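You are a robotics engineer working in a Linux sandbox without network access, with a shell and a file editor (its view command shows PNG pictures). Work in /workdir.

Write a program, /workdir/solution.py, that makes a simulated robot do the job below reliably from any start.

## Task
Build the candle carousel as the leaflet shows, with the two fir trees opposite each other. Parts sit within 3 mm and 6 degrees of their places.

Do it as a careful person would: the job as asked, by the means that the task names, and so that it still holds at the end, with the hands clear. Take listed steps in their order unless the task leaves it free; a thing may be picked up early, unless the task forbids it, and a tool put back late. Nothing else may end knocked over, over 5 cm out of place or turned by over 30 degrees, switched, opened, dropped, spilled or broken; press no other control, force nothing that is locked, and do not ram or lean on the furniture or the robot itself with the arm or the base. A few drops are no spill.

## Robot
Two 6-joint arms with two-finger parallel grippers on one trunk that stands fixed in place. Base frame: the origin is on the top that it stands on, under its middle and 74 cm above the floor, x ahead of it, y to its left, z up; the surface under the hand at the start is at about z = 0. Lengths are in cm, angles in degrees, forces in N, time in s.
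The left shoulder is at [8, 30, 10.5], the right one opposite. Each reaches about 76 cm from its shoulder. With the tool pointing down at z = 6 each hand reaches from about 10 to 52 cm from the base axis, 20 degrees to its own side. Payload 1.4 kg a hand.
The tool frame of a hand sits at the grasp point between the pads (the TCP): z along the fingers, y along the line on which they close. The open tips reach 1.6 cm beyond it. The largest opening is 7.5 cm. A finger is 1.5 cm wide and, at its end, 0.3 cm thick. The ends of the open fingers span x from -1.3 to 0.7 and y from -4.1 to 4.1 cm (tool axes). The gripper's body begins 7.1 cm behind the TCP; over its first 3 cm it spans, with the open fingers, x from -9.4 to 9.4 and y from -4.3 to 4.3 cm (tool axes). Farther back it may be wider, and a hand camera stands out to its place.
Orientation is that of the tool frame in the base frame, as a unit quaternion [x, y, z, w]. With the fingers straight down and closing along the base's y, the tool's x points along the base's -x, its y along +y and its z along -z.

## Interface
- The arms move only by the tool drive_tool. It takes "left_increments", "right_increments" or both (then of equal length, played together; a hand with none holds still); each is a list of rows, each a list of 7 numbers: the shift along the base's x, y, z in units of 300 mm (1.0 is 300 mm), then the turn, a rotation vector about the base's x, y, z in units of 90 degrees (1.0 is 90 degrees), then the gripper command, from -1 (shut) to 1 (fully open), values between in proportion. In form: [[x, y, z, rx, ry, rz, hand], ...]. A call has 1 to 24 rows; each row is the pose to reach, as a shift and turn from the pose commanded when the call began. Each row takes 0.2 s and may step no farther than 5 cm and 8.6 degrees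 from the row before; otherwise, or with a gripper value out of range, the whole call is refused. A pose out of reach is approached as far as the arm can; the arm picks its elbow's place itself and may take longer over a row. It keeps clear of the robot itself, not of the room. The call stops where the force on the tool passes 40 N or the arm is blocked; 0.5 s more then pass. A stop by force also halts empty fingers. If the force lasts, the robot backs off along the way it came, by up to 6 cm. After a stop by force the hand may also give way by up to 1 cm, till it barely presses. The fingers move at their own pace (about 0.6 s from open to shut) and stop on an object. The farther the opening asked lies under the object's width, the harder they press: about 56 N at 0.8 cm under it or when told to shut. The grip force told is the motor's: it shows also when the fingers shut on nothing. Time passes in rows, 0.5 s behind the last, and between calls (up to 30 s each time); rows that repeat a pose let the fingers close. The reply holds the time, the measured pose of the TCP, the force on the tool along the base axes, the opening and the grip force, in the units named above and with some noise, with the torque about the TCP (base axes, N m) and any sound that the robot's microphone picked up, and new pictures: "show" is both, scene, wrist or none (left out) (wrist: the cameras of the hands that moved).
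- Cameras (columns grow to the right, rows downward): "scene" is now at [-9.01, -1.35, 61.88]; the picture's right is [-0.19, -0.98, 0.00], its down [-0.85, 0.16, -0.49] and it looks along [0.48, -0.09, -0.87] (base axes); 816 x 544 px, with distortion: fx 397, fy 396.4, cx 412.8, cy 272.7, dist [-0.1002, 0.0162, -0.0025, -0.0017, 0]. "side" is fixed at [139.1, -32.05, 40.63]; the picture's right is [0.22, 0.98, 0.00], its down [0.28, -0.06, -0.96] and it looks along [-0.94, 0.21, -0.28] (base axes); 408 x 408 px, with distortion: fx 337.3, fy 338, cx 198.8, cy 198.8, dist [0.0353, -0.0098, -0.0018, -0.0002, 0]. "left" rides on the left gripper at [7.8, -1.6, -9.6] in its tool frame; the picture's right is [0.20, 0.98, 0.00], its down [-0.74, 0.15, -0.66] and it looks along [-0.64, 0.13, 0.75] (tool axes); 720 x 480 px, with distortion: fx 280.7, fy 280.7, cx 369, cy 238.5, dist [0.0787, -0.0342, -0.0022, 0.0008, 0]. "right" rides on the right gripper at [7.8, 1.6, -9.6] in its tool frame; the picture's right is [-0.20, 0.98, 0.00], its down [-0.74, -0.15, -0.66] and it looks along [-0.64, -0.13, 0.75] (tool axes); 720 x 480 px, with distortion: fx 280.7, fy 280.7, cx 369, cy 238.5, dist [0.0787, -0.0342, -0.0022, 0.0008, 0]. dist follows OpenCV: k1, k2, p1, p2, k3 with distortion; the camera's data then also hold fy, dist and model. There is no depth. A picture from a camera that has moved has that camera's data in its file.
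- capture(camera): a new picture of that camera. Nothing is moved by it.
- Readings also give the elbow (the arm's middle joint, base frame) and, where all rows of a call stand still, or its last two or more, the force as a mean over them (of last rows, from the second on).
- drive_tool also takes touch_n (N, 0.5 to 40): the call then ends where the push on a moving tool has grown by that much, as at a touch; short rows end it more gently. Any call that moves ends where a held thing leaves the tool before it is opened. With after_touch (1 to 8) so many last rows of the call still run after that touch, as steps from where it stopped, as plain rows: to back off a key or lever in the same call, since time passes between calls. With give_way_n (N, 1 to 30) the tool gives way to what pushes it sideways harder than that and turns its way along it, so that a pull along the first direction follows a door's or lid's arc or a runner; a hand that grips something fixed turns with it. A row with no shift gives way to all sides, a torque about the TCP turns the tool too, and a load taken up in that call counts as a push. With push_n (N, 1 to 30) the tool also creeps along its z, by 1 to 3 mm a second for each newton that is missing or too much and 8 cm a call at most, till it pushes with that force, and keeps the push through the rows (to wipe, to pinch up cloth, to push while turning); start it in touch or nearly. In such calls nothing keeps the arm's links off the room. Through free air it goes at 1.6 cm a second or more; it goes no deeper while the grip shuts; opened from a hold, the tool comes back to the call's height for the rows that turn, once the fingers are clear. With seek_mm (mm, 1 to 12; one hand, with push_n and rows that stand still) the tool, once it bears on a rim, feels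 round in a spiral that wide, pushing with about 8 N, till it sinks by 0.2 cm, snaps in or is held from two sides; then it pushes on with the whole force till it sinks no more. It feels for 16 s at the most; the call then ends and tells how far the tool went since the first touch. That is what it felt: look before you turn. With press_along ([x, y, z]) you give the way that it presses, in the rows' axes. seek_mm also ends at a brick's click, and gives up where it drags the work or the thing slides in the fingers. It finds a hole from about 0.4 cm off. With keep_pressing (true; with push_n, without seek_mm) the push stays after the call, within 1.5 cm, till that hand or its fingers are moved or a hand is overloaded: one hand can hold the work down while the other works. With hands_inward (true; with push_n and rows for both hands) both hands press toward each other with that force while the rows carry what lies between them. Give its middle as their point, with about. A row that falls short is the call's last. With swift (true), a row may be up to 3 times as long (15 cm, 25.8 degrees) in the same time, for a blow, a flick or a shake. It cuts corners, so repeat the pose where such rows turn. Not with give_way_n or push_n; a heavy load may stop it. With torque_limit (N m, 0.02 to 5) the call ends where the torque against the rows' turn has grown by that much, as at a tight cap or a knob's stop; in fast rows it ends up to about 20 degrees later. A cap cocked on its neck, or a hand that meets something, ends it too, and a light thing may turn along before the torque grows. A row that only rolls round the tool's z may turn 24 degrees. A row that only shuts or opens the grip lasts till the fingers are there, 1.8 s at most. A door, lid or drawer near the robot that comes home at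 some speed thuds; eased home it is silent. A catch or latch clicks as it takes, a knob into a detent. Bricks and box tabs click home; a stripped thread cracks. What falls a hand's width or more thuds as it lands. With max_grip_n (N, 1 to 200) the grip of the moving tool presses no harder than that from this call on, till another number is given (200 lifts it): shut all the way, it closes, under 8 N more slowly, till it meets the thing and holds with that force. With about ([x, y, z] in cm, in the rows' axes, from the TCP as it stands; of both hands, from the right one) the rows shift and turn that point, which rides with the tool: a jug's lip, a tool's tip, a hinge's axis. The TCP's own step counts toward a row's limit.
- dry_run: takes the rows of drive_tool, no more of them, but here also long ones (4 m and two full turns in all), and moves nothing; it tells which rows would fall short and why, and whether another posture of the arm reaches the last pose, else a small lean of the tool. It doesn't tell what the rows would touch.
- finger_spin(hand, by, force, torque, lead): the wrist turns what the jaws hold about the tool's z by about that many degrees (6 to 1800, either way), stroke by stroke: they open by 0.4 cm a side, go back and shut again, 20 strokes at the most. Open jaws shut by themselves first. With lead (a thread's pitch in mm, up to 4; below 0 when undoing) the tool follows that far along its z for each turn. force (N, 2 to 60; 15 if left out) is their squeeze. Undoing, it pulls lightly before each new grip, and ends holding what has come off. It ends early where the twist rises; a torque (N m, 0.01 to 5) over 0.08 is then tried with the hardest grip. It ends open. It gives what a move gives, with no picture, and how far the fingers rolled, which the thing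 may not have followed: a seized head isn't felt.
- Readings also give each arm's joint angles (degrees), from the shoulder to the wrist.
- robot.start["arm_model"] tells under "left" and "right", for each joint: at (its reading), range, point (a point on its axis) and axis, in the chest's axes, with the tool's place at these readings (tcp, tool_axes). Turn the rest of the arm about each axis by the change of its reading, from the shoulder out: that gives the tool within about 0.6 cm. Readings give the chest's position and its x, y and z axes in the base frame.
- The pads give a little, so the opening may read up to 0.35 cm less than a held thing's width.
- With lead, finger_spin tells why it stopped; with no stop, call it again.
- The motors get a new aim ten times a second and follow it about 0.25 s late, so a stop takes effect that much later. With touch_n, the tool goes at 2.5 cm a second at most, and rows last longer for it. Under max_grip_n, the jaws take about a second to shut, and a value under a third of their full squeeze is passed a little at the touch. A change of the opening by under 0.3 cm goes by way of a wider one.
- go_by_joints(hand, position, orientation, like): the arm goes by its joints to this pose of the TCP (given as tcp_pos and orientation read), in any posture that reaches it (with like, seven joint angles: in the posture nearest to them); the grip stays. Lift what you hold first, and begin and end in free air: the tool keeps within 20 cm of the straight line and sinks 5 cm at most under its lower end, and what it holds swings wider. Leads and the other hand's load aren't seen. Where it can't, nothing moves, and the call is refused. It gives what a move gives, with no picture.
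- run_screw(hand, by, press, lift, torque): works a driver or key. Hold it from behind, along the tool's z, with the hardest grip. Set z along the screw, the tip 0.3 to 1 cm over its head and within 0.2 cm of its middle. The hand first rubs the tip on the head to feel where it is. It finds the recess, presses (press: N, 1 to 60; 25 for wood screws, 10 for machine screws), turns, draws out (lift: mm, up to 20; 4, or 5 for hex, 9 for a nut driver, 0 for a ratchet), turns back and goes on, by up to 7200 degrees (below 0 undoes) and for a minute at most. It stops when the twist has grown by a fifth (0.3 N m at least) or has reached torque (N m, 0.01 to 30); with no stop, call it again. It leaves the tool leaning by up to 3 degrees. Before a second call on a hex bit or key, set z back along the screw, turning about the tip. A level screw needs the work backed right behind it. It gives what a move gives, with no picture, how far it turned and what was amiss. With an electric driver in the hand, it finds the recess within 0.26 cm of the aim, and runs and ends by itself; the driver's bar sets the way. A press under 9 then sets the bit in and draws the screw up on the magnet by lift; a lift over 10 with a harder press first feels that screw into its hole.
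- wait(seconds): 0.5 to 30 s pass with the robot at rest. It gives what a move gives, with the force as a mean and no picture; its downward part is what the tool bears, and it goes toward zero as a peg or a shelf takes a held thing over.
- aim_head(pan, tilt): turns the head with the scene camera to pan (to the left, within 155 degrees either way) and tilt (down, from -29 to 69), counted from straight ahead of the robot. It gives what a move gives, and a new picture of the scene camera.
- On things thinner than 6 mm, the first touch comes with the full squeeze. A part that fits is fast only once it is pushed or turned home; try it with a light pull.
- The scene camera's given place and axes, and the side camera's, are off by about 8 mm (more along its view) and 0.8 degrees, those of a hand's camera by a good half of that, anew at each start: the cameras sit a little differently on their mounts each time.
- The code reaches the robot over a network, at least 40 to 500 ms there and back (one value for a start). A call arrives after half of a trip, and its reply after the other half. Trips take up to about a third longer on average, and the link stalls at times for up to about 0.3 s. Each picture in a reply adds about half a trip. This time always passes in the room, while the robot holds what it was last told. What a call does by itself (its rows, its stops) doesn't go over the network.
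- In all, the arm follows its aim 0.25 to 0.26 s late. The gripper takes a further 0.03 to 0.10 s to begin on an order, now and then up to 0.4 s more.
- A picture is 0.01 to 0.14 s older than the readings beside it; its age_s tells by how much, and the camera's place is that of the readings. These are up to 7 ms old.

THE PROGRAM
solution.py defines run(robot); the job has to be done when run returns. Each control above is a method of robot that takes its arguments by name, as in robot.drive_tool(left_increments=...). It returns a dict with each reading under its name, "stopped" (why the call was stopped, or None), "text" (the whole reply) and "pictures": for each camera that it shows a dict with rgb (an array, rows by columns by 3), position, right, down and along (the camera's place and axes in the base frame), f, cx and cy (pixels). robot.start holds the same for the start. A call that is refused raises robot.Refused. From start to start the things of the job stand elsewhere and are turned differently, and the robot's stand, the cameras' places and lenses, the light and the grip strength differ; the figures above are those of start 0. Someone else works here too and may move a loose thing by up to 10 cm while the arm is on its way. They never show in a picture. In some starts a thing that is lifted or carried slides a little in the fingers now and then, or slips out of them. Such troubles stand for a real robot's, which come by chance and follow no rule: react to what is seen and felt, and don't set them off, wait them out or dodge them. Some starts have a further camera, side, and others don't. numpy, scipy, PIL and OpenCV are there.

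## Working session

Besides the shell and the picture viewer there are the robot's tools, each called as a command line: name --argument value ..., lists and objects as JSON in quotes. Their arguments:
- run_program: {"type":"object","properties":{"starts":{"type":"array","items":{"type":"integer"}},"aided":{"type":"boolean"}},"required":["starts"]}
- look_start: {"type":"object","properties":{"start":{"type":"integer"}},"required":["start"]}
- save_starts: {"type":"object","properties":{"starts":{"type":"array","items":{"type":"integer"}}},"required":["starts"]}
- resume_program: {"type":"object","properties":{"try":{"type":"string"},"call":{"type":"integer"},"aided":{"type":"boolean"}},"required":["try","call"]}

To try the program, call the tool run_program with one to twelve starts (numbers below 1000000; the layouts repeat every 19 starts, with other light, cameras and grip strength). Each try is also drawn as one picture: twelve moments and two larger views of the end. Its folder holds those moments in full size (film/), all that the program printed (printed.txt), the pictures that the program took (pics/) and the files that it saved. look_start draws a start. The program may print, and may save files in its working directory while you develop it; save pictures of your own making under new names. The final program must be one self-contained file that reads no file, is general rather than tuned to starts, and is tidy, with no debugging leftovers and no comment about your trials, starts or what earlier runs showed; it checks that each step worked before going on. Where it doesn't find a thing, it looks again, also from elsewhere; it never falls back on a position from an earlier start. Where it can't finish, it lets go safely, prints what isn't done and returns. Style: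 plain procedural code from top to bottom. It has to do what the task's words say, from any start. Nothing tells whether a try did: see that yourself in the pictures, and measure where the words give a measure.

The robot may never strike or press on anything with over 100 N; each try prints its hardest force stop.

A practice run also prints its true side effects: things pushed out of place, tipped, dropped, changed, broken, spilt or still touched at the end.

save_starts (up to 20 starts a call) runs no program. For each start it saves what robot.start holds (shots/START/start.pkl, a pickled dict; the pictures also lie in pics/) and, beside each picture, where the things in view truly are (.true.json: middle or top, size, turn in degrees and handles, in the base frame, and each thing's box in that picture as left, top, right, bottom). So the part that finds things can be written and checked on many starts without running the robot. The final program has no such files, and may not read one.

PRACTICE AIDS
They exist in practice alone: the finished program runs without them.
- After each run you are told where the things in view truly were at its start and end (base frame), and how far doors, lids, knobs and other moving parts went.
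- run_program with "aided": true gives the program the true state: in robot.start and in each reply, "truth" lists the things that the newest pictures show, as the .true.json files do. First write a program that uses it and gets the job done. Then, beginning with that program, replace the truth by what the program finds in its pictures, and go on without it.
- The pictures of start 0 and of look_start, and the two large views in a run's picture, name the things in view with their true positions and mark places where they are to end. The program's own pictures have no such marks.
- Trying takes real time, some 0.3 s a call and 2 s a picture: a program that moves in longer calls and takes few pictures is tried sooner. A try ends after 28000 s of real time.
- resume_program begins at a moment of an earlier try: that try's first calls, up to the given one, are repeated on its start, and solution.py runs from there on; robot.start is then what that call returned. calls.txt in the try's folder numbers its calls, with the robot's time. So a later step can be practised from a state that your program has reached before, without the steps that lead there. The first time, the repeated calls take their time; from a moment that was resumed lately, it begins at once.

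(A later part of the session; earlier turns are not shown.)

```bash
cd /workdir && ls && wc -l src/*.py w/harness.py w/x2.py && cat mk
```

```text
mk
pics
runs
shots
solution.py
src
start0
w
  223 src/a_geom.py
   95 src/b_parts.py
  243 src/c_vision.py
  296 src/d_arm.py
   38 src/e_look.py
  266 src/g_work.py
   38 w/harness.py
   26 w/x2.py
 1225 total
#!/bin/bash
cd /workdir; cat src/*.py w/harness.py "$@" > solution.py
```

```bash
cd /workdir && cat src/a_geom.py src/b_parts.py
```

```text
from types import SimpleNamespace

import cv2
import numpy as np
from scipy.spatial import ConvexHull
from scipy.spatial.distance import cdist
from scipy.spatial.transform import Rotation

UP = np.array([0.0, 0.0, 1.0])


class Record(SimpleNamespace):
    """A bundle of named values that equals only itself."""
    __eq__, __ne__, __hash__ = object.__eq__, object.__ne__, object.__hash__


# ---------------------------------------------------------------- poses

def pose(place=(0, 0, 0), rotation=np.eye(3)):
    T = np.eye(4)
    T[:3, :3], T[:3, 3] = rotation, place
    return T


def turned(vector):
    """Rotation matrix of a rotation vector in radians."""
    return cv2.Rodrigues(np.array(vector, float))[0]


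def turn_of(rotation):
    return Rotation.from_matrix(rotation[:3, :3]).as_rotvec()


def about_z(degrees, place=(0, 0, 0)):
    return pose(place, turned(UP * np.radians(degrees)))


def inverse(T):
    return pose(-T[:3, :3].T @ T[:3, 3], T[:3, :3].T)


def apply(T, points):
    return np.asarray(points, float) @ T[:3, :3].T + T[:3, 3]


def length(v):
    return np.sqrt((np.asarray(v) ** 2).sum(-1))


def unit(v):
    return v / (length(v)[..., None] + 1e-12)


def bearing(v):
    return np.degrees(np.arctan2(v[1], v[0]))


def wrap(degrees, period=360):
    return (degrees + period / 2) % period - period / 2


def lean(T):
    """Angle in degrees between a pose's z axis and the vertical."""
    return np.degrees(np.arccos(np.clip(T[2, 2], -1, 1)))


# ---------------------------------------------------------------- shapes

UNKNOWN, FELT, TREE, WALNUT, PINE, OAK, BRASS, RED, WHITE, STEEL, BLACK, HOLE = range(12)


def lathe(stuff, profile, at=(0, 0)):
    """A turned surface. The profile runs outward, up and inward in (radius, height);
    a third entry changes the material from that point on."""
    bands = []
    for a, b in zip(profile, profile[1:]):
        stuff = a[2] if len(a) > 2 else stuff
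        bands.append([*at, a[0], a[1], b[0], b[1], stuff])
    bands = np.array(bands, float)
    run = unit(bands[:, 4:6] - bands[:, 2:4])
    out = np.c_[run[:, 1], -run[:, 0]]
    corner_out = unit(np.r_[out[:1], out] + np.r_[out, out[-1:]])
    rings = [[*at, p[0], p[1], *n] for p, n in zip(profile, corner_out) if p[0] > 0]
    return dict(bands=bands, rings=np.array(rings))


def block(stuff, corners):
    """The convex solid round these corners."""
    corners = np.array(corners, float)
    hull = ConvexHull(corners)
    lines = []
    for i, triangle in enumerate(hull.simplices):
        for k, j in enumerate(hull.neighbors[i]):
            n, m = hull.equations[i, :3], hull.equations[j, :3]
            if i < j and n @ m < 0.9999:
                a, b = sorted(np.delete(triangle, k))
                lines.append((a, b, np.r_[corners[a], corners[b], unit(n + m)]))
    planes = hull.equations[np.unique(hull.equations.round(4) + 0.0, axis=0, return_index=True)[1]]
    return dict(blocks=[(planes, stuff)], lines=np.array([line[2] for line in sorted(lines, key=lambda l: l[:2])]))


def box(stuff, xs, ys, zs, T=np.eye(4)):
    return block(stuff, apply(T, [(x, y, z) for x in xs for y in ys for z in zs]))


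def shape(*pieces):
    s = Record(blocks=[b for p in pieces for b in p.get("blocks", [])])
    for key, width in (("bands", 7), ("rings", 6), ("lines", 9)):
        setattr(s, key, np.vstack([p.get(key, np.zeros((0, width))) for p in pieces]))
    reach = s.rings[:, 2:3] * [1, 1, 0]
    ends = np.vstack([s.rings[:, [0, 1, 3]] + reach, s.rings[:, [0, 1, 3]] - reach,
                      s.bands[:, [0, 1, 5]], s.lines[:, :3], s.lines[:, 3:6]])
    s.low, s.high = ends.min(0), ends.max(0)
    return s


def node(name, form=None, parent=None, T=np.eye(4)):
    """A thing or a camera, with its pose T in the frame of whatever carries it."""
    return Record(name=name, form=form, parent=parent, T=T.copy())


def world(n):
    return n.T if n.parent is None else world(n.parent) @ n.T


def place(n):
    return world(n)[:3, 3]


def rides_on(n, carrier):
    return n is not None and (n is carrier or rides_on(n.parent, carrier))


def attach(n, parent, T=None):
    """Hang n on another carrier, at the world pose T (by default where it is)."""
    T = world(n) if T is None else T
    n.parent, n.T = parent, T if parent is None else inverse(world(parent)) @ T


def hit_bands(bands, eye, rays):
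    """Distance along every ray to every band of a turned surface."""
    x, y, r0, z0, r1, z1 = bands[:, :6].T
    ex, ey, dx, dy, dz = eye[0] - x, eye[1] - y, rays[:, :1], rays[:, 1:2], rays[:, 2:]
    flat = np.abs(z1 - z0) < 1e-3
    slope = (r1 - r0) / np.where(flat, 1, z1 - z0)
    radius = r0 + slope * (eye[2] - z0)
    a = dx * dx + dy * dy - (slope * dz) ** 2
    b = ex * dx + ey * dy - radius * slope * dz
    with np.errstate(invalid="ignore", divide="ignore"):
        root = np.sqrt(b * b - a * (ex * ex + ey * ey - radius * radius))
        t = np.where(flat, (z0 - eye[2]) / dz, (-b - np.sign(z1 - z0) * root) / a)
        along = np.where(flat, (np.hypot(ex + t * dx, ey + t * dy) - r0) / (r1 - r0),
                         (eye[2] + t * dz - z0) / (z1 - z0))
        return np.where((t > 0) & (along >= 0) & (along <= 1), t, np.inf)


def cast(things, eye, rays):
    """What the rays from eye meet first: distance, material, surface normal and index of the thing."""
    far, stuff = np.full(len(rays), np.inf), np.zeros(len(rays), int)
    normal, owner = np.zeros((len(rays), 3)), np.full(len(rays), -1)
    for index, thing in enumerate(things):
        T, form = world(thing), thing.form
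        e, d = apply(inverse(T), eye), rays @ T[:3, :3] + 1e-12
        a, b = (form.low - 0.01 - e) / d, (form.high + 0.01 - e) / d
        ids = np.flatnonzero(np.maximum(np.minimum(a, b).max(1), 0) < np.maximum(a, b).min(1))
        if not len(ids):
            continue
        d, hits = d[ids], []
        if len(form.bands):
            t = hit_bands(form.bands, e, d)
            band, t = form.bands[t.argmin(1)], t.min(1)
            out = unit(e[:2] + np.minimum(t, 1e3)[:, None] * d[:, :2] - band[:, :2])
            hits.append((t, band[:, 6], unit(np.c_[out * (band[:, 5:6] - band[:, 3:4]), band[:, 2] - band[:, 4]])))
        for planes, material in form.blocks:
            speed = d @ planes[:, :3].T
            t = -(planes[:, :3] @ e + planes[:, 3]) / np.where(speed == 0, 1e-12, speed)
            enter, leave = np.where(speed < 0, t, -np.inf), np.where(speed >= 0, t, np.inf).min(1)
            t = enter.max(1)
            hits.append((np.where((t > 0) & (t < leave), t, np.inf), np.full(len(t), material),
                         planes[enter.argmax(1), :3]))
        for t, material, n in hits:
            won = t < far[ids]
            k = ids[won]
            far[k], stuff[k], normal[k], owner[k] = t[won], material[won], n[won] @ T[:3, :3].T, index
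    return far, stuff, normal, owner


def spread(counts):
    """For curves with so many samples each: every sample's curve and its share of the way along."""
    curve = np.repeat(np.arange(len(counts)), counts)
    return curve, (np.arange(len(curve)) - (np.cumsum(counts) - counts)[curve] + 0.5) / counts[curve]


def outline(form, eye, step):
    """Samples of a shape's creases and silhouette as seen from eye: points, tangents, outward normals."""
    x, y, r0, z0, r1, z1 = form.bands[:, :6].T
    out = unit(np.c_[z1 - z0, r0 - r1])
    cosine = (out[:, 0] * r0 + out[:, 1] * (z0 - eye[2])) / (out[:, 0] * np.hypot(eye[0] - x, eye[1] - y) + 1e-9)
    lines = [form.lines]
    for side in (-1, 1):
        angle = np.arctan2(eye[1] - y, eye[0] - x) + side * np.arccos(np.clip(cosine, -1, 1))
        c, s = np.cos(angle), np.sin(angle)
        lines.append(np.c_[x + r0 * c, y + r0 * s, z0, x + r1 * c, y + r1 * s, z1,
                           out[:, 0] * c, out[:, 0] * s, out[:, 1]][(np.abs(cosine) < 1) & (out[:, 0] > 0)])
    lines = np.vstack(lines)
    way = lines[:, 3:6] - lines[:, :3]
    i, share = spread(np.round(length(way) / step).astype(int))
    j, angle = spread(np.round(2 * np.pi * form.rings[:, 2] / step).astype(int))
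    ring, c, s = form.rings[j].T, np.cos(2 * np.pi * angle), np.sin(2 * np.pi * angle)
    return (np.r_[lines[i, :3] + share[:, None] * way[i], np.c_[ring[0] + ring[2] * c, ring[1] + ring[2] * s, ring[3]]],
            np.r_[unit(way)[i], np.c_[-s, c, 0 * c]],
            np.r_[lines[i, 6:], np.c_[ring[4] * c, ring[4] * s, ring[5]]])


def distance_to(thing, points):
    """How far the points lie outside a thing, whose holes count as filled."""
    form, p = thing.form, apply(inverse(world(thing)), points)
    x, y, r0, z0, r1, z1 = form.bands[:, :6].T
    beside = np.hypot(p[:, :1] - x, p[:, 1:2] - y) - np.maximum(r0, r1)
    beyond = np.maximum(np.minimum(z0, z1) - p[:, 2:], p[:, 2:] - np.maximum(z0, z1))
    apart = [np.where((beside > 0) & (beyond > 0), np.hypot(beside, beyond), np.maximum(beside, beyond))]
    apart += [(p @ planes[:, :3].T + planes[:, 3]).max(1, keepdims=True) for planes, _ in form.blocks]
    return np.hstack(apart).min(1)


# ---------------------------------------------------------------- the parts, each with its origin under its middle

def circle(radius, bearings):
    return [(radius * np.cos(a), radius * np.sin(a)) for a in np.radians(bearings)]


def dome(radius, height, middle, start=-90, count=7):
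    return [(round(radius * np.cos(a), 3), middle + height * np.sin(a)) for a in np.radians(np.linspace(start, 90, count))]


MAT_TOP = 0.7
BASE_TOP = 2.38
CUPS = circle(7.58, [45, 135, 225, 315])
SOCKETS = circle(6.79, [0, 180])
DISC_TOP = 2.48
PEGS = circle(3.1, [45, 135, 225, 315])
HUB_TOP = 2.54
PILLAR_HALF = [(0, 0), (0.49, 0), (0.49, 1.2), (0.9, 1.2), (0.9, 1.79), (0.66, 2.27), (0.87, 2.79), (0.69, 3.33)]
BLADE = [(3.18, 0.92), (7.89, 2.32), (9.12, 1.7), (9.71, 0), (9.12, -1.7), (7.89, -2.32), (3.18, -0.92)]

FORMS = dict(
    mat=shape(box(FELT, (-37.74, 37.74), (-16.28, 16.28), (-0.1, 0)), box(OAK, (-37.74, 37.74), (-16.28, 16.28), (-MAT_TOP, -0.1))),
    base=shape(
        lathe(WALNUT, [(0, 0.69), (9.44, 0.69), (9.6, 0.96), (9.6, 1.62), (9.36, BASE_TOP), (0, BASE_TOP)]),
        lathe(BRASS, [(0.87, BASE_TOP), (0.87, 4.09), (0.5, 4.09), (0.33, 3.89, HOLE), (0.33, 2.5), (0, 2.5)]),
        *[lathe(BRASS, [(1.48, 2.56), (1.02, 2.56), (1.02, 3.83), (0.93, 3.83), (0.72, 3.66, HOLE), (0.72, 2.5), (0, 2.5)], at) for at in CUPS],
        *[lathe(WALNUT, [(1.13, BASE_TOP), (1.13, 3.75), (0.52, 3.75, HOLE), (0.52, 2.5), (0, 2.5)], at) for at in SOCKETS]),
    turntable=shape(
        lathe(STEEL, [(0, 0), (0.31, 0), (0.31, 1.99, WHITE), (4.7, 1.99), (4.7, DISC_TOP), (0.75, DISC_TOP, PINE),
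                      (0.75, 9.14), (0.31, 9.73, STEEL), (0.31, 17.1), (0, 17.1)]),
        *[lathe(PINE, [(0.28, DISC_TOP), (0.28, 3.2), (0, 3.2)], at) for at in PEGS]),
    tree=shape(lathe(PINE, [(0, 0), (1.08, 0), (1.08, 1.09, TREE), (1.22, 1.09), (0.72, 2.57), (1.01, 2.57),
                            (0.47, 3.92), (0.79, 3.92), (0, 5.6)])),
    snowman=shape(lathe(PINE, [(0, 0), (1.08, 0), (1.08, 1.09), (0.3, 1.09)]),
                  lathe(WHITE, dome(1.19, 1.46, 1.84)), lathe(WHITE, dome(0.87, 0.94, 3.51)),
                  lathe(BLACK, [(0, 4.27), (0.85, 4.27), (0.85, 4.39), (0.56, 4.39), (0.56, 5.3), (0, 5.3)])),
    toadstool=shape(lathe(WHITE, [(0, 0), (1.09, 0), (1.09, 0.94), (0.75, 1.49), (0.75, 2.75), (1.28, 2.75)]),
                    lathe(RED, dome(1.28, 1.45, 2.75, 0, 5))),
    candle=shape(lathe(RED, [(0, 0), (0.7, 0), (0.7, 6.36), (0.1, 7.07), (0, 7.07)])),
    pillar=shape(lathe(PINE, PILLAR_HALF + [(0.76, 6.95)] + [(r, 13.9 - z) for r, z in PILLAR_HALF[::-1]])),
    crossbar=shape(box(WALNUT, (-8.4, 8.4), (-1.2, 1.2), (0, 1.2)),
                   *[lathe(HOLE, [(r, 1.205), (0, 1.205)], (x, 0)) for x, r in ((-6.8, 0.53), (0, 0.35), (6.8, 0.53))]),
    hub=shape(lathe(WALNUT, [(0, 0), (3.1, 0), (3.1, HUB_TOP), (0.79, HUB_TOP), (0.79, 4.31), (0.37, 4.9), (0, 4.9)]),
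              *[box(HOLE, (1.94, 2.56), (-0.31, 0.31), (2, HUB_TOP + 0.005), about_z(a)) for a in range(0, 360, 60)]),
    vane=shape(box(PINE, (-0.47, 3.69), (-0.58, 0.58), (0.94, 2.07)), box(PINE, (-0.28, 0.28), (-0.28, 0.28), (0, 0.94)),
               block(PINE, apply(pose((0, 0, 1.55), turned([np.radians(28.8), 0, 0])),
                                 [(x, y, z) for x, y in BLADE for z in (-0.03, 0.03)]))),
    stand=shape(lathe(OAK, [(2.35, 0), (2.35, 1.5), (0, 1.5)])),
    candle_ring=shape(lathe(OAK, [(1.29, 0), (1.29, 1.15), (0.81, 1.15), (0.81, 0.01)])),
    pillar_ring=shape(lathe(OAK, [(1.29, 0), (1.29, 1.35), (0.6, 1.35)])),
    rack=shape(box(OAK, (-1.12, 2.97), (-9.02, 9.02), (0, 1.38))),
)
FORMS["mat"].coarse = 50


# ---------------------------------------------------------------- the gripper, in the tool frame

# Sections through a finger: height z, its far and near edge in x, its thickness.
FINGER = [(1.6, -0.63, 0.59, 0.25), (-1.2, -2.76, 0.59, 0.76), (-3.6, -4.6, 0.59, 1.76), (-4.8, -9.4, 0.59, 2.4), (-6.4, -9.4, 0.59, 2.4)]


def finger_form(side):
    """A finger whose pad lies in the plane y = 0. Only the edges near its tip are there to be matched."""
    sections = [np.array([(far, 0, z), (near, 0, z), (near, side * thick, z), (far, side * thick, z)]) for z, far, near, thick in FINGER]
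    form = shape(*[block(BLACK, np.r_[a, b]) for a, b in zip(sections, sections[1:])])
    outward = unit(np.array([(-1.0, -side, 0), (1, -side, 0), (1, side, 0), (-1, side, 0)]))
    tip = sections[0]
    form.lines = np.array([np.r_[sections[i][k], sections[i + 1][k], outward[k]] for i in (0, 1) for k in range(4) if i == 0 or k == 2]
                          + [np.r_[tip[k - 1], tip[k], UP] for k in range(4)])
    return form


PALM = shape(box(BLACK, (-9.4, 0.6), (-4.6, 4.6), (-8.6, -5.4)), lathe(BLACK, [(0, -28), (3.2, -28), (3.2, -8.6), (0, -8.6)], (-4.5, 0)))


def row_of_balls(a, b, radius):
    ends = np.array([[*a, np.ravel(radius)[0]], [*b, np.ravel(radius)[-1]]], float)
    return np.linspace(*ends, 2 + int(length(ends[1, :3] - ends[0, :3]) / max(ends[:, 3].mean(), 0.4)))


def finger_balls():
    """Balls (x, y, z, radius) along the rim of a finger with its pad at y = 0."""
    rows = []
    for (z0, far0, near0, thick0), (z1, far1, near1, thick1) in zip(FINGER, FINGER[1:]):
        r0, r1 = thick0 / 2, thick1 / 2
        for x0, x1 in ((far0 + r0, far1 + r1), (near0 - r0, near1 - r1), ((far0 + near0) / 2, (far1 + near1) / 2)):
            rows.append(row_of_balls((x0, r0, z0 - r0), (x1, r1, z1 - r1), (r0, r1)))
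    return np.vstack(rows)


FINGER_BALLS = finger_balls()
PALM_BALLS = np.vstack([row_of_balls((x, -3.4, -7.5), (x, 3.4, -7.5), 1.3) for x in (-8.3, -5.8, -3.2, -0.7)]
                       + [row_of_balls((-4.5, 0, -10), (-4.5, 0, -18), 3.1)])
```

```bash
cd /workdir && cat src/c_vision.py src/e_look.py
```

```text
# ---------------------------------------------------------------- pictures

# Typical colours of each material; any brightness and any blend of two neighbours counts.
COLOURS = {
    FELT: [(62, 122, 96), (85, 128, 108)],
    TREE: [(35, 95, 45), (50, 105, 62)],
    WALNUT: [(150, 78, 45), (160, 100, 72), (185, 140, 128)],
    PINE: [(170, 140, 90), (245, 225, 190)],
    OAK: [(135, 90, 50), (180, 140, 100)],
    BRASS: [(120, 60, 14), (150, 120, 35), (255, 240, 130)],
    RED: [(150, 25, 25), (165, 55, 55)],
    WHITE: [(195, 200, 210), (200, 198, 195)],
    STEEL: [(120, 125, 132), (130, 120, 112)],
    BLACK: [(40, 42, 46), (42, 40, 38)],
    HOLE: [(45, 22, 10), (20, 18, 16)],
}
BRIGHTNESS = {WHITE: (70, 255), PINE: (55, 255), BLACK: (0, 80), HOLE: (0, 65)}


def colour_table():
    """How well every colour, in steps of 8, fits every material (0 to 1)."""
    rgb = np.mgrid[4:256:8, 4:256:8, 4:256:8].reshape(3, -1).T.astype(float)
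    table = np.ones((HOLE + 1, len(rgb)), np.float32)
    for stuff, colours in COLOURS.items():
        blends = unit(np.vstack([np.linspace(a, b, 6) for a, b in zip(colours, colours[1:])]))
        off = np.sqrt(np.maximum((rgb ** 2).sum(1) - (rgb @ blends.T).max(1) ** 2, 0)) / (length(rgb) + 50)
        low, high = BRIGHTNESS.get(stuff, (12, 255))
        beyond = np.maximum(0, np.maximum(low - rgb.mean(1), rgb.mean(1) - high))
        table[stuff] = np.exp(-0.5 * (off / 0.06) ** 2 - 0.5 * (beyond / 18) ** 2)
    return table


COLOUR_FIT = colour_table()


def colour_code(rgb):
    c = np.clip(rgb, 0, 255).astype(np.int32) >> 3
    return c[..., 0] * 1024 + c[..., 1] * 32 + c[..., 2]


def camera_pose(picture):
    axes = np.array([picture["right"], picture["down"], picture["along"]]).T
    return pose(picture["position"], Rotation.from_matrix(axes).as_matrix())


def view_of(picture, camera):
    """A picture made ready for measuring; camera is the node that took it."""
    return Record(
        camera=camera, rgb=cv2.GaussianBlur(np.asarray(picture["rgb"], np.float32), (0, 0), 0.7),
        focal=np.array([picture["f"], picture.get("fy", picture["f"])]),
        centre=np.array([picture["cx"], picture["cy"]]), dist=np.array(picture.get("dist", np.zeros(5)), float))


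def project(view, points):
    """Pixels of world points; those behind or far beside the camera land far outside."""
    p = apply(inverse(world(view.camera)), points)
    x, y = p[..., 0] / np.maximum(p[..., 2], 1e-3), p[..., 1] / np.maximum(p[..., 2], 1e-3)
    k1, k2, p1, p2, k3 = view.dist
    rr = np.minimum(x * x + y * y, 2.8)
    gain = 1 + rr * (k1 + rr * (k2 + rr * k3))
    uv = np.stack([x * gain + 2 * p1 * x * y + p2 * (rr + 2 * x * x),
                   y * gain + p1 * (rr + 2 * y * y) + 2 * p2 * x * y], -1)
    return np.where((rr < 2.8)[..., None], uv * view.focal + view.centre, -1e4)


def in_picture(view, pixels, border=3):
    return ((pixels > border) & (pixels < np.array(view.rgb.shape[1::-1]) - 1 - border)).all(-1)


def colours_at(view, pixels):
    return cv2.remap(view.rgb, pixels.astype(np.float32), None, cv2.INTER_LINEAR, borderMode=cv2.BORDER_REPLICATE)


# ---------------------------------------------------------------- fitting shapes to edges

def expected_edges(view, targets, things, spacing=4.0):
    """The edges of the targets that the view should show, with the material on either side."""
    eye, rows = place(view.camera), []
    for index, thing in enumerate(targets):
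        T, form = world(thing), thing.form
        e = apply(inverse(T), eye)
        distance = max(length(e - np.clip(e, form.low, form.high)) + 3, getattr(form, "coarse", 0))
        p, t, n = outline(form, e, spacing * distance / view.focal[0])
        rows.append(np.c_[apply(T, p), t @ T[:3, :3].T, n @ T[:3, :3].T, p, np.full(len(p), index), np.arange(len(p))])
    rows = np.vstack(rows)
    rows = rows[in_picture(view, project(view, rows[:, :3]))]
    lifted = rows[:, :3] + 0.02 * rows[:, 6:9] - eye
    rows = rows[cast(things, eye, unit(lifted))[0] > length(lifted) - 0.1]
    sight = rows[:, :3] - eye
    across = np.cross(unit(sight), rows[:, 3:6])
    aside = unit(across) * 1.5 / view.focal[0]
    (far0, stuff0, normal0, _), (far1, stuff1, normal1, _) = (
        cast(things, eye, unit(unit(sight) + side * aside)) for side in (-1, 1))
    apart = np.abs(np.minimum(far0, 1e3) - np.minimum(far1, 1e3)) > 0.8
    weight = np.where(stuff0 != stuff1, 1.0, 0.5 * (apart | ((normal0 * normal1).sum(1) < 0.6)))
    keep = (weight > 0) & (length(across) > 0.3) & (stuff0 + stuff1 > 0)
    rows, across = rows[keep], unit(across[keep])
    pixels = project(view, rows[:, :3])
    along = unit(project(view, rows[:, :3] + 0.01 * rows[:, 3:6]) - pixels)
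    normal = np.c_[-along[:, 1], along[:, 0]]
    normal *= np.sign(((project(view, rows[:, :3] + 0.01 * across) - pixels) * normal).sum(1))[:, None]
    return Record(view=view, targets=targets, local=rows[:, 9:12], owner=rows[:, 12].astype(int),
                           serial=rows[:, 13].astype(int), pixels=pixels, normal=normal,
                           weight=weight[keep], sides=(stuff0[keep], stuff1[keep]))


def score_edges(edges, reach):
    """For every expected edge, how much the picture looks like it at each offset along its normal."""
    step = 0.5 if reach <= 6 else 1.0
    one, two = int(1 / step), int(2 / step)
    offsets = np.arange(-reach - 2, reach + 2 + step / 2, step)
    edges.offsets = offsets[two:-two]
    if not len(edges.pixels):
        edges.score = np.zeros((0, len(edges.offsets)))
        return
    line = edges.pixels[:, None] + offsets[:, None] * edges.normal[:, None]
    along = edges.normal[:, None, ::-1] * [1.2, -1.2]
    rgb = sum(colours_at(edges.view, line + k * along) for k in (-1, 0, 1)) / 3
    jump = rgb[:, two + one:len(offsets) - one] - rgb[:, one:-two - one]
    grey = jump.mean(2)
    edges.slope = np.sqrt(grey ** 2 + 2 * ((jump - grey[..., None]) ** 2).sum(2))
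    contrast = edges.slope / (rgb[:, two:-two].mean(2) + 30)
    code = colour_code(rgb)
    fits = [0.15 + 0.85 * COLOUR_FIT[stuff[:, None], part]
            for stuff, part in zip(edges.sides, (code[:, :-2 * two], code[:, 2 * two:]))]
    edges.score = contrast ** 2 / (contrast ** 2 + 0.15 ** 2) * fits[0] * fits[1] * in_picture(edges.view, line[:, two:-two], 1)


def edge_points(edges):
    poses = np.array([world(thing) for thing in edges.targets])[edges.owner]
    return np.einsum("nij,nj->ni", poses[:, :3, :3], edges.local) + poses[:, :3, 3]


def freedom(n, shift=0.0, turn=0.0, frame=np.eye(4)):
    """How far the node may be off (cm and degrees, one number or one per axis of a frame fixed in it)."""
    sigma = np.r_[np.ones(3) * shift, np.radians(np.ones(3) * turn)]
    return Record(node=n, frame=frame, basis=np.diag(sigma)[:, sigma > 0], used=np.zeros((sigma > 0).sum()))


def edge_motion(edges, freedoms):
    """Each edge's present offset along its normal, and how the freedoms change it."""
    points = edge_points(edges)
    pixels = project(edges.view, points)
    slope = np.stack([((project(edges.view, points + d) - pixels) * edges.normal).sum(1) for d in np.eye(3) * 1e-3], 1) / 1e-3
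    columns = []
    for free in freedoms:
        T = world(free.node) @ free.frame
        sign = np.array([rides_on(t, free.node) for t in edges.targets])[edges.owner] * 1.0
        sign -= rides_on(edges.view.camera, free.node)
        columns.append(sign[:, None] * np.c_[slope @ T[:3, :3], np.cross(points - T[:3, 3], slope) @ T[:3, :3]] @ free.basis)
    return ((pixels - edges.pixels) * edges.normal).sum(1), np.hstack(columns)


def shift_nodes(freedoms, change):
    for free in freedoms:
        part, change = change[:len(free.used)], change[len(free.used):]
        twist = free.basis @ part
        free.node.T = free.node.T @ free.frame @ pose(twist[:3], turned(twist[3:])) @ inverse(free.frame)
        free.used = free.used + part


def edge_peaks(edges):
    """Offsets and scores of the local maxima of contrast along each normal."""
    left, middle, right = edges.slope[:, :-2], edges.slope[:, 1:-1], edges.slope[:, 2:]
    peak = (middle >= left) & (middle > right)
    fraction = np.where(peak, 0.5 * (right - left) / np.maximum(2 * middle - left - right, 1e-6), 0)
    return edges.offsets[1:-1] + fraction * (edges.offsets[1] - edges.offsets[0]), peak * edges.score[:, 1:-1]


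def match_edges(edges, now, width):
    """Softly pair every expected edge with the picture's edges: its miss and the weight of that."""
    if not len(now):
        return now, now
    offset, score = edge_peaks(edges)
    miss = offset - now[:, None]
    chance = score * np.exp(-0.5 * (miss / width) ** 2)
    total = chance.sum(1)
    return (chance * miss).sum(1) / (total + 1e-9), edges.weight * total / (total + 0.25)


def search(all_edges, freedoms, tries=1500):
    """Try many poses within the freedoms, ever closer round the best, and go to the best."""
    now, motion = (np.concatenate(part) for part in zip(*(edge_motion(e, freedoms) for e in all_edges)))
    score = np.vstack([e.score * e.weight[:, None] for e in all_edges]).astype(np.float32)
    pick = np.arange(0, len(now), 1 + len(now) // 500)
    if not len(pick):
        return
    score, now, motion = score[pick], now[pick], motion[pick]
    offsets, rng = all_edges[0].offsets, np.random.default_rng(0)
    step, used = offsets[1] - offsets[0], np.concatenate([free.used for free in freedoms])
    gains, axes = np.linalg.eigh(motion.T @ motion / len(now))
    gains = np.sqrt(np.maximum(gains, 1e-9))
    best, radius = np.zeros((1, len(used))), offsets[-1] / 2
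    while radius > 0.7:
        jitter = rng.normal(size=(tries, len(used))) * np.minimum(1.2, radius / gains) @ axes.T
        trials = np.r_[best, best[np.arange(tries) % len(best)] + jitter]
        soft = cv2.GaussianBlur(score, (0, 1), max(0.7, radius / 5) / step)
        soft = np.pad(soft - soft.mean(1, keepdims=True), ((0, 0), (1, 1)))
        index = np.clip(np.rint((now + trials @ motion.T - offsets[0]) / step) + 1, 0, len(offsets) + 1).astype(int)
        merit = soft[np.arange(len(now)), index].mean(1) - 0.0015 * ((trials + used) ** 2).sum(1)
        best, radius = trials[np.argsort(-merit)[:12]], radius * 0.55
    shift_nodes(freedoms, best[0])


def fit(views, targets, things, freedoms, reach=0):
    """Move the free nodes till the targets' edges lie on the pictures' edges. With a reach (pixels)
    a wide search comes first. Returns the edges, each with how well it was found."""
    def gather(reach):
        found = [expected_edges(view, targets, things) for view in views]
        for edges in found:
            score_edges(edges, reach)
        return found

    while reach >= 5:
        search(gather(reach), freedoms)
        reach = reach // 3
    for widths in ((2.5, 2.0, 1.5, 1.2), (1.2, 1.0, 0.8, 0.8, 0.8)):
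        all_edges = gather(6 if widths[0] > 2 else 4)
        for width in widths:
            used = np.concatenate([free.used for free in freedoms])
            H, g = np.eye(len(used)), -used
            for edges in all_edges:
                now, motion = edge_motion(edges, freedoms)
                edges.miss, edges.found = match_edges(edges, now, width)
                H, g = H + motion.T * edges.found @ motion, g + motion.T @ (edges.found * edges.miss)
            shift_nodes(freedoms, np.linalg.solve(H, g))
    # Neighbouring edge points share their errors, so together they tell less than their number suggests.
    doubt = np.linalg.inv(np.eye(len(H)) + (H - np.eye(len(H))) / 4)
    for free in freedoms:
        count = len(free.used)
        free.doubt, doubt = doubt[:count, :count], doubt[count:, count:]
    return all_edges


def support(all_edges, thing):
    """The share of a thing's expected edges that were found, and how many were expected."""
    found = expected = 0.0
    for edges in all_edges:
        mine = np.array([target is thing for target in edges.targets])[edges.owner]
        found, expected = found + edges.found[mine].sum(), expected + edges.weight[mine].sum()
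    return found / max(expected, 1e-9), expected


# ---------------------------------------------------------------- looking

def hand_view(job, arm):
    return view_of(job.robot.capture(camera=arm.side)["pictures"][arm.side], arm.camera)


def solids(job):
    """Everything that may hide something in a picture."""
    return job.things + [part for arm in job.arms for part in [arm.hand] + arm.fingers]


def find_camera(arm, view):
    """Find where the hand's camera sits, from the fingers in its picture."""
    edges = fit([view], arm.fingers, arm.fingers + [arm.hand], [freedom(arm.camera, 0.45, 0.35)], reach=36)
    return min(support(edges, finger)[0] for finger in arm.fingers) > 0.5


def pixel_reach(view, free, distance=20):
    """How many pixels a freedom may shift what a view shows at about this distance."""
    sizes = length(free.basis)
    return 3 * view.focal[0] * np.hypot(sizes[:3].max() / distance, sizes[3:].max())


def look(job, arms, freedoms=(), views=None, reach=0):
    """Take pictures with these hands, and fit the hands' poses and the freedoms to them."""
    views = views or [hand_view(job, arm) for arm in arms]
    hands = [hand_freedom(arm) for arm in arms]
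    targets = [t for t in job.things if t.form is FORMS["mat"] or min(length(place(t) - place(v.camera)) for v in views) < 45]
    reach = max([reach] + [pixel_reach(view, free) for view, free in zip(views, hands)])
    edges = fit(views, targets, solids(job), hands + list(freedoms), reach=int(min(reach, 60)))
    for arm, free, seen in zip(arms, hands, edges):
        if seen.found.sum() > max(60, 0.3 * seen.weight.sum()):
            basis = np.kron(np.eye(2), arm.hand.T[:3, :3]) @ free.basis
            learn_errors(arm, basis @ free.doubt @ basis.T)
        arm.hand.T = true_pose(arm, arm.q)
    return edges
```

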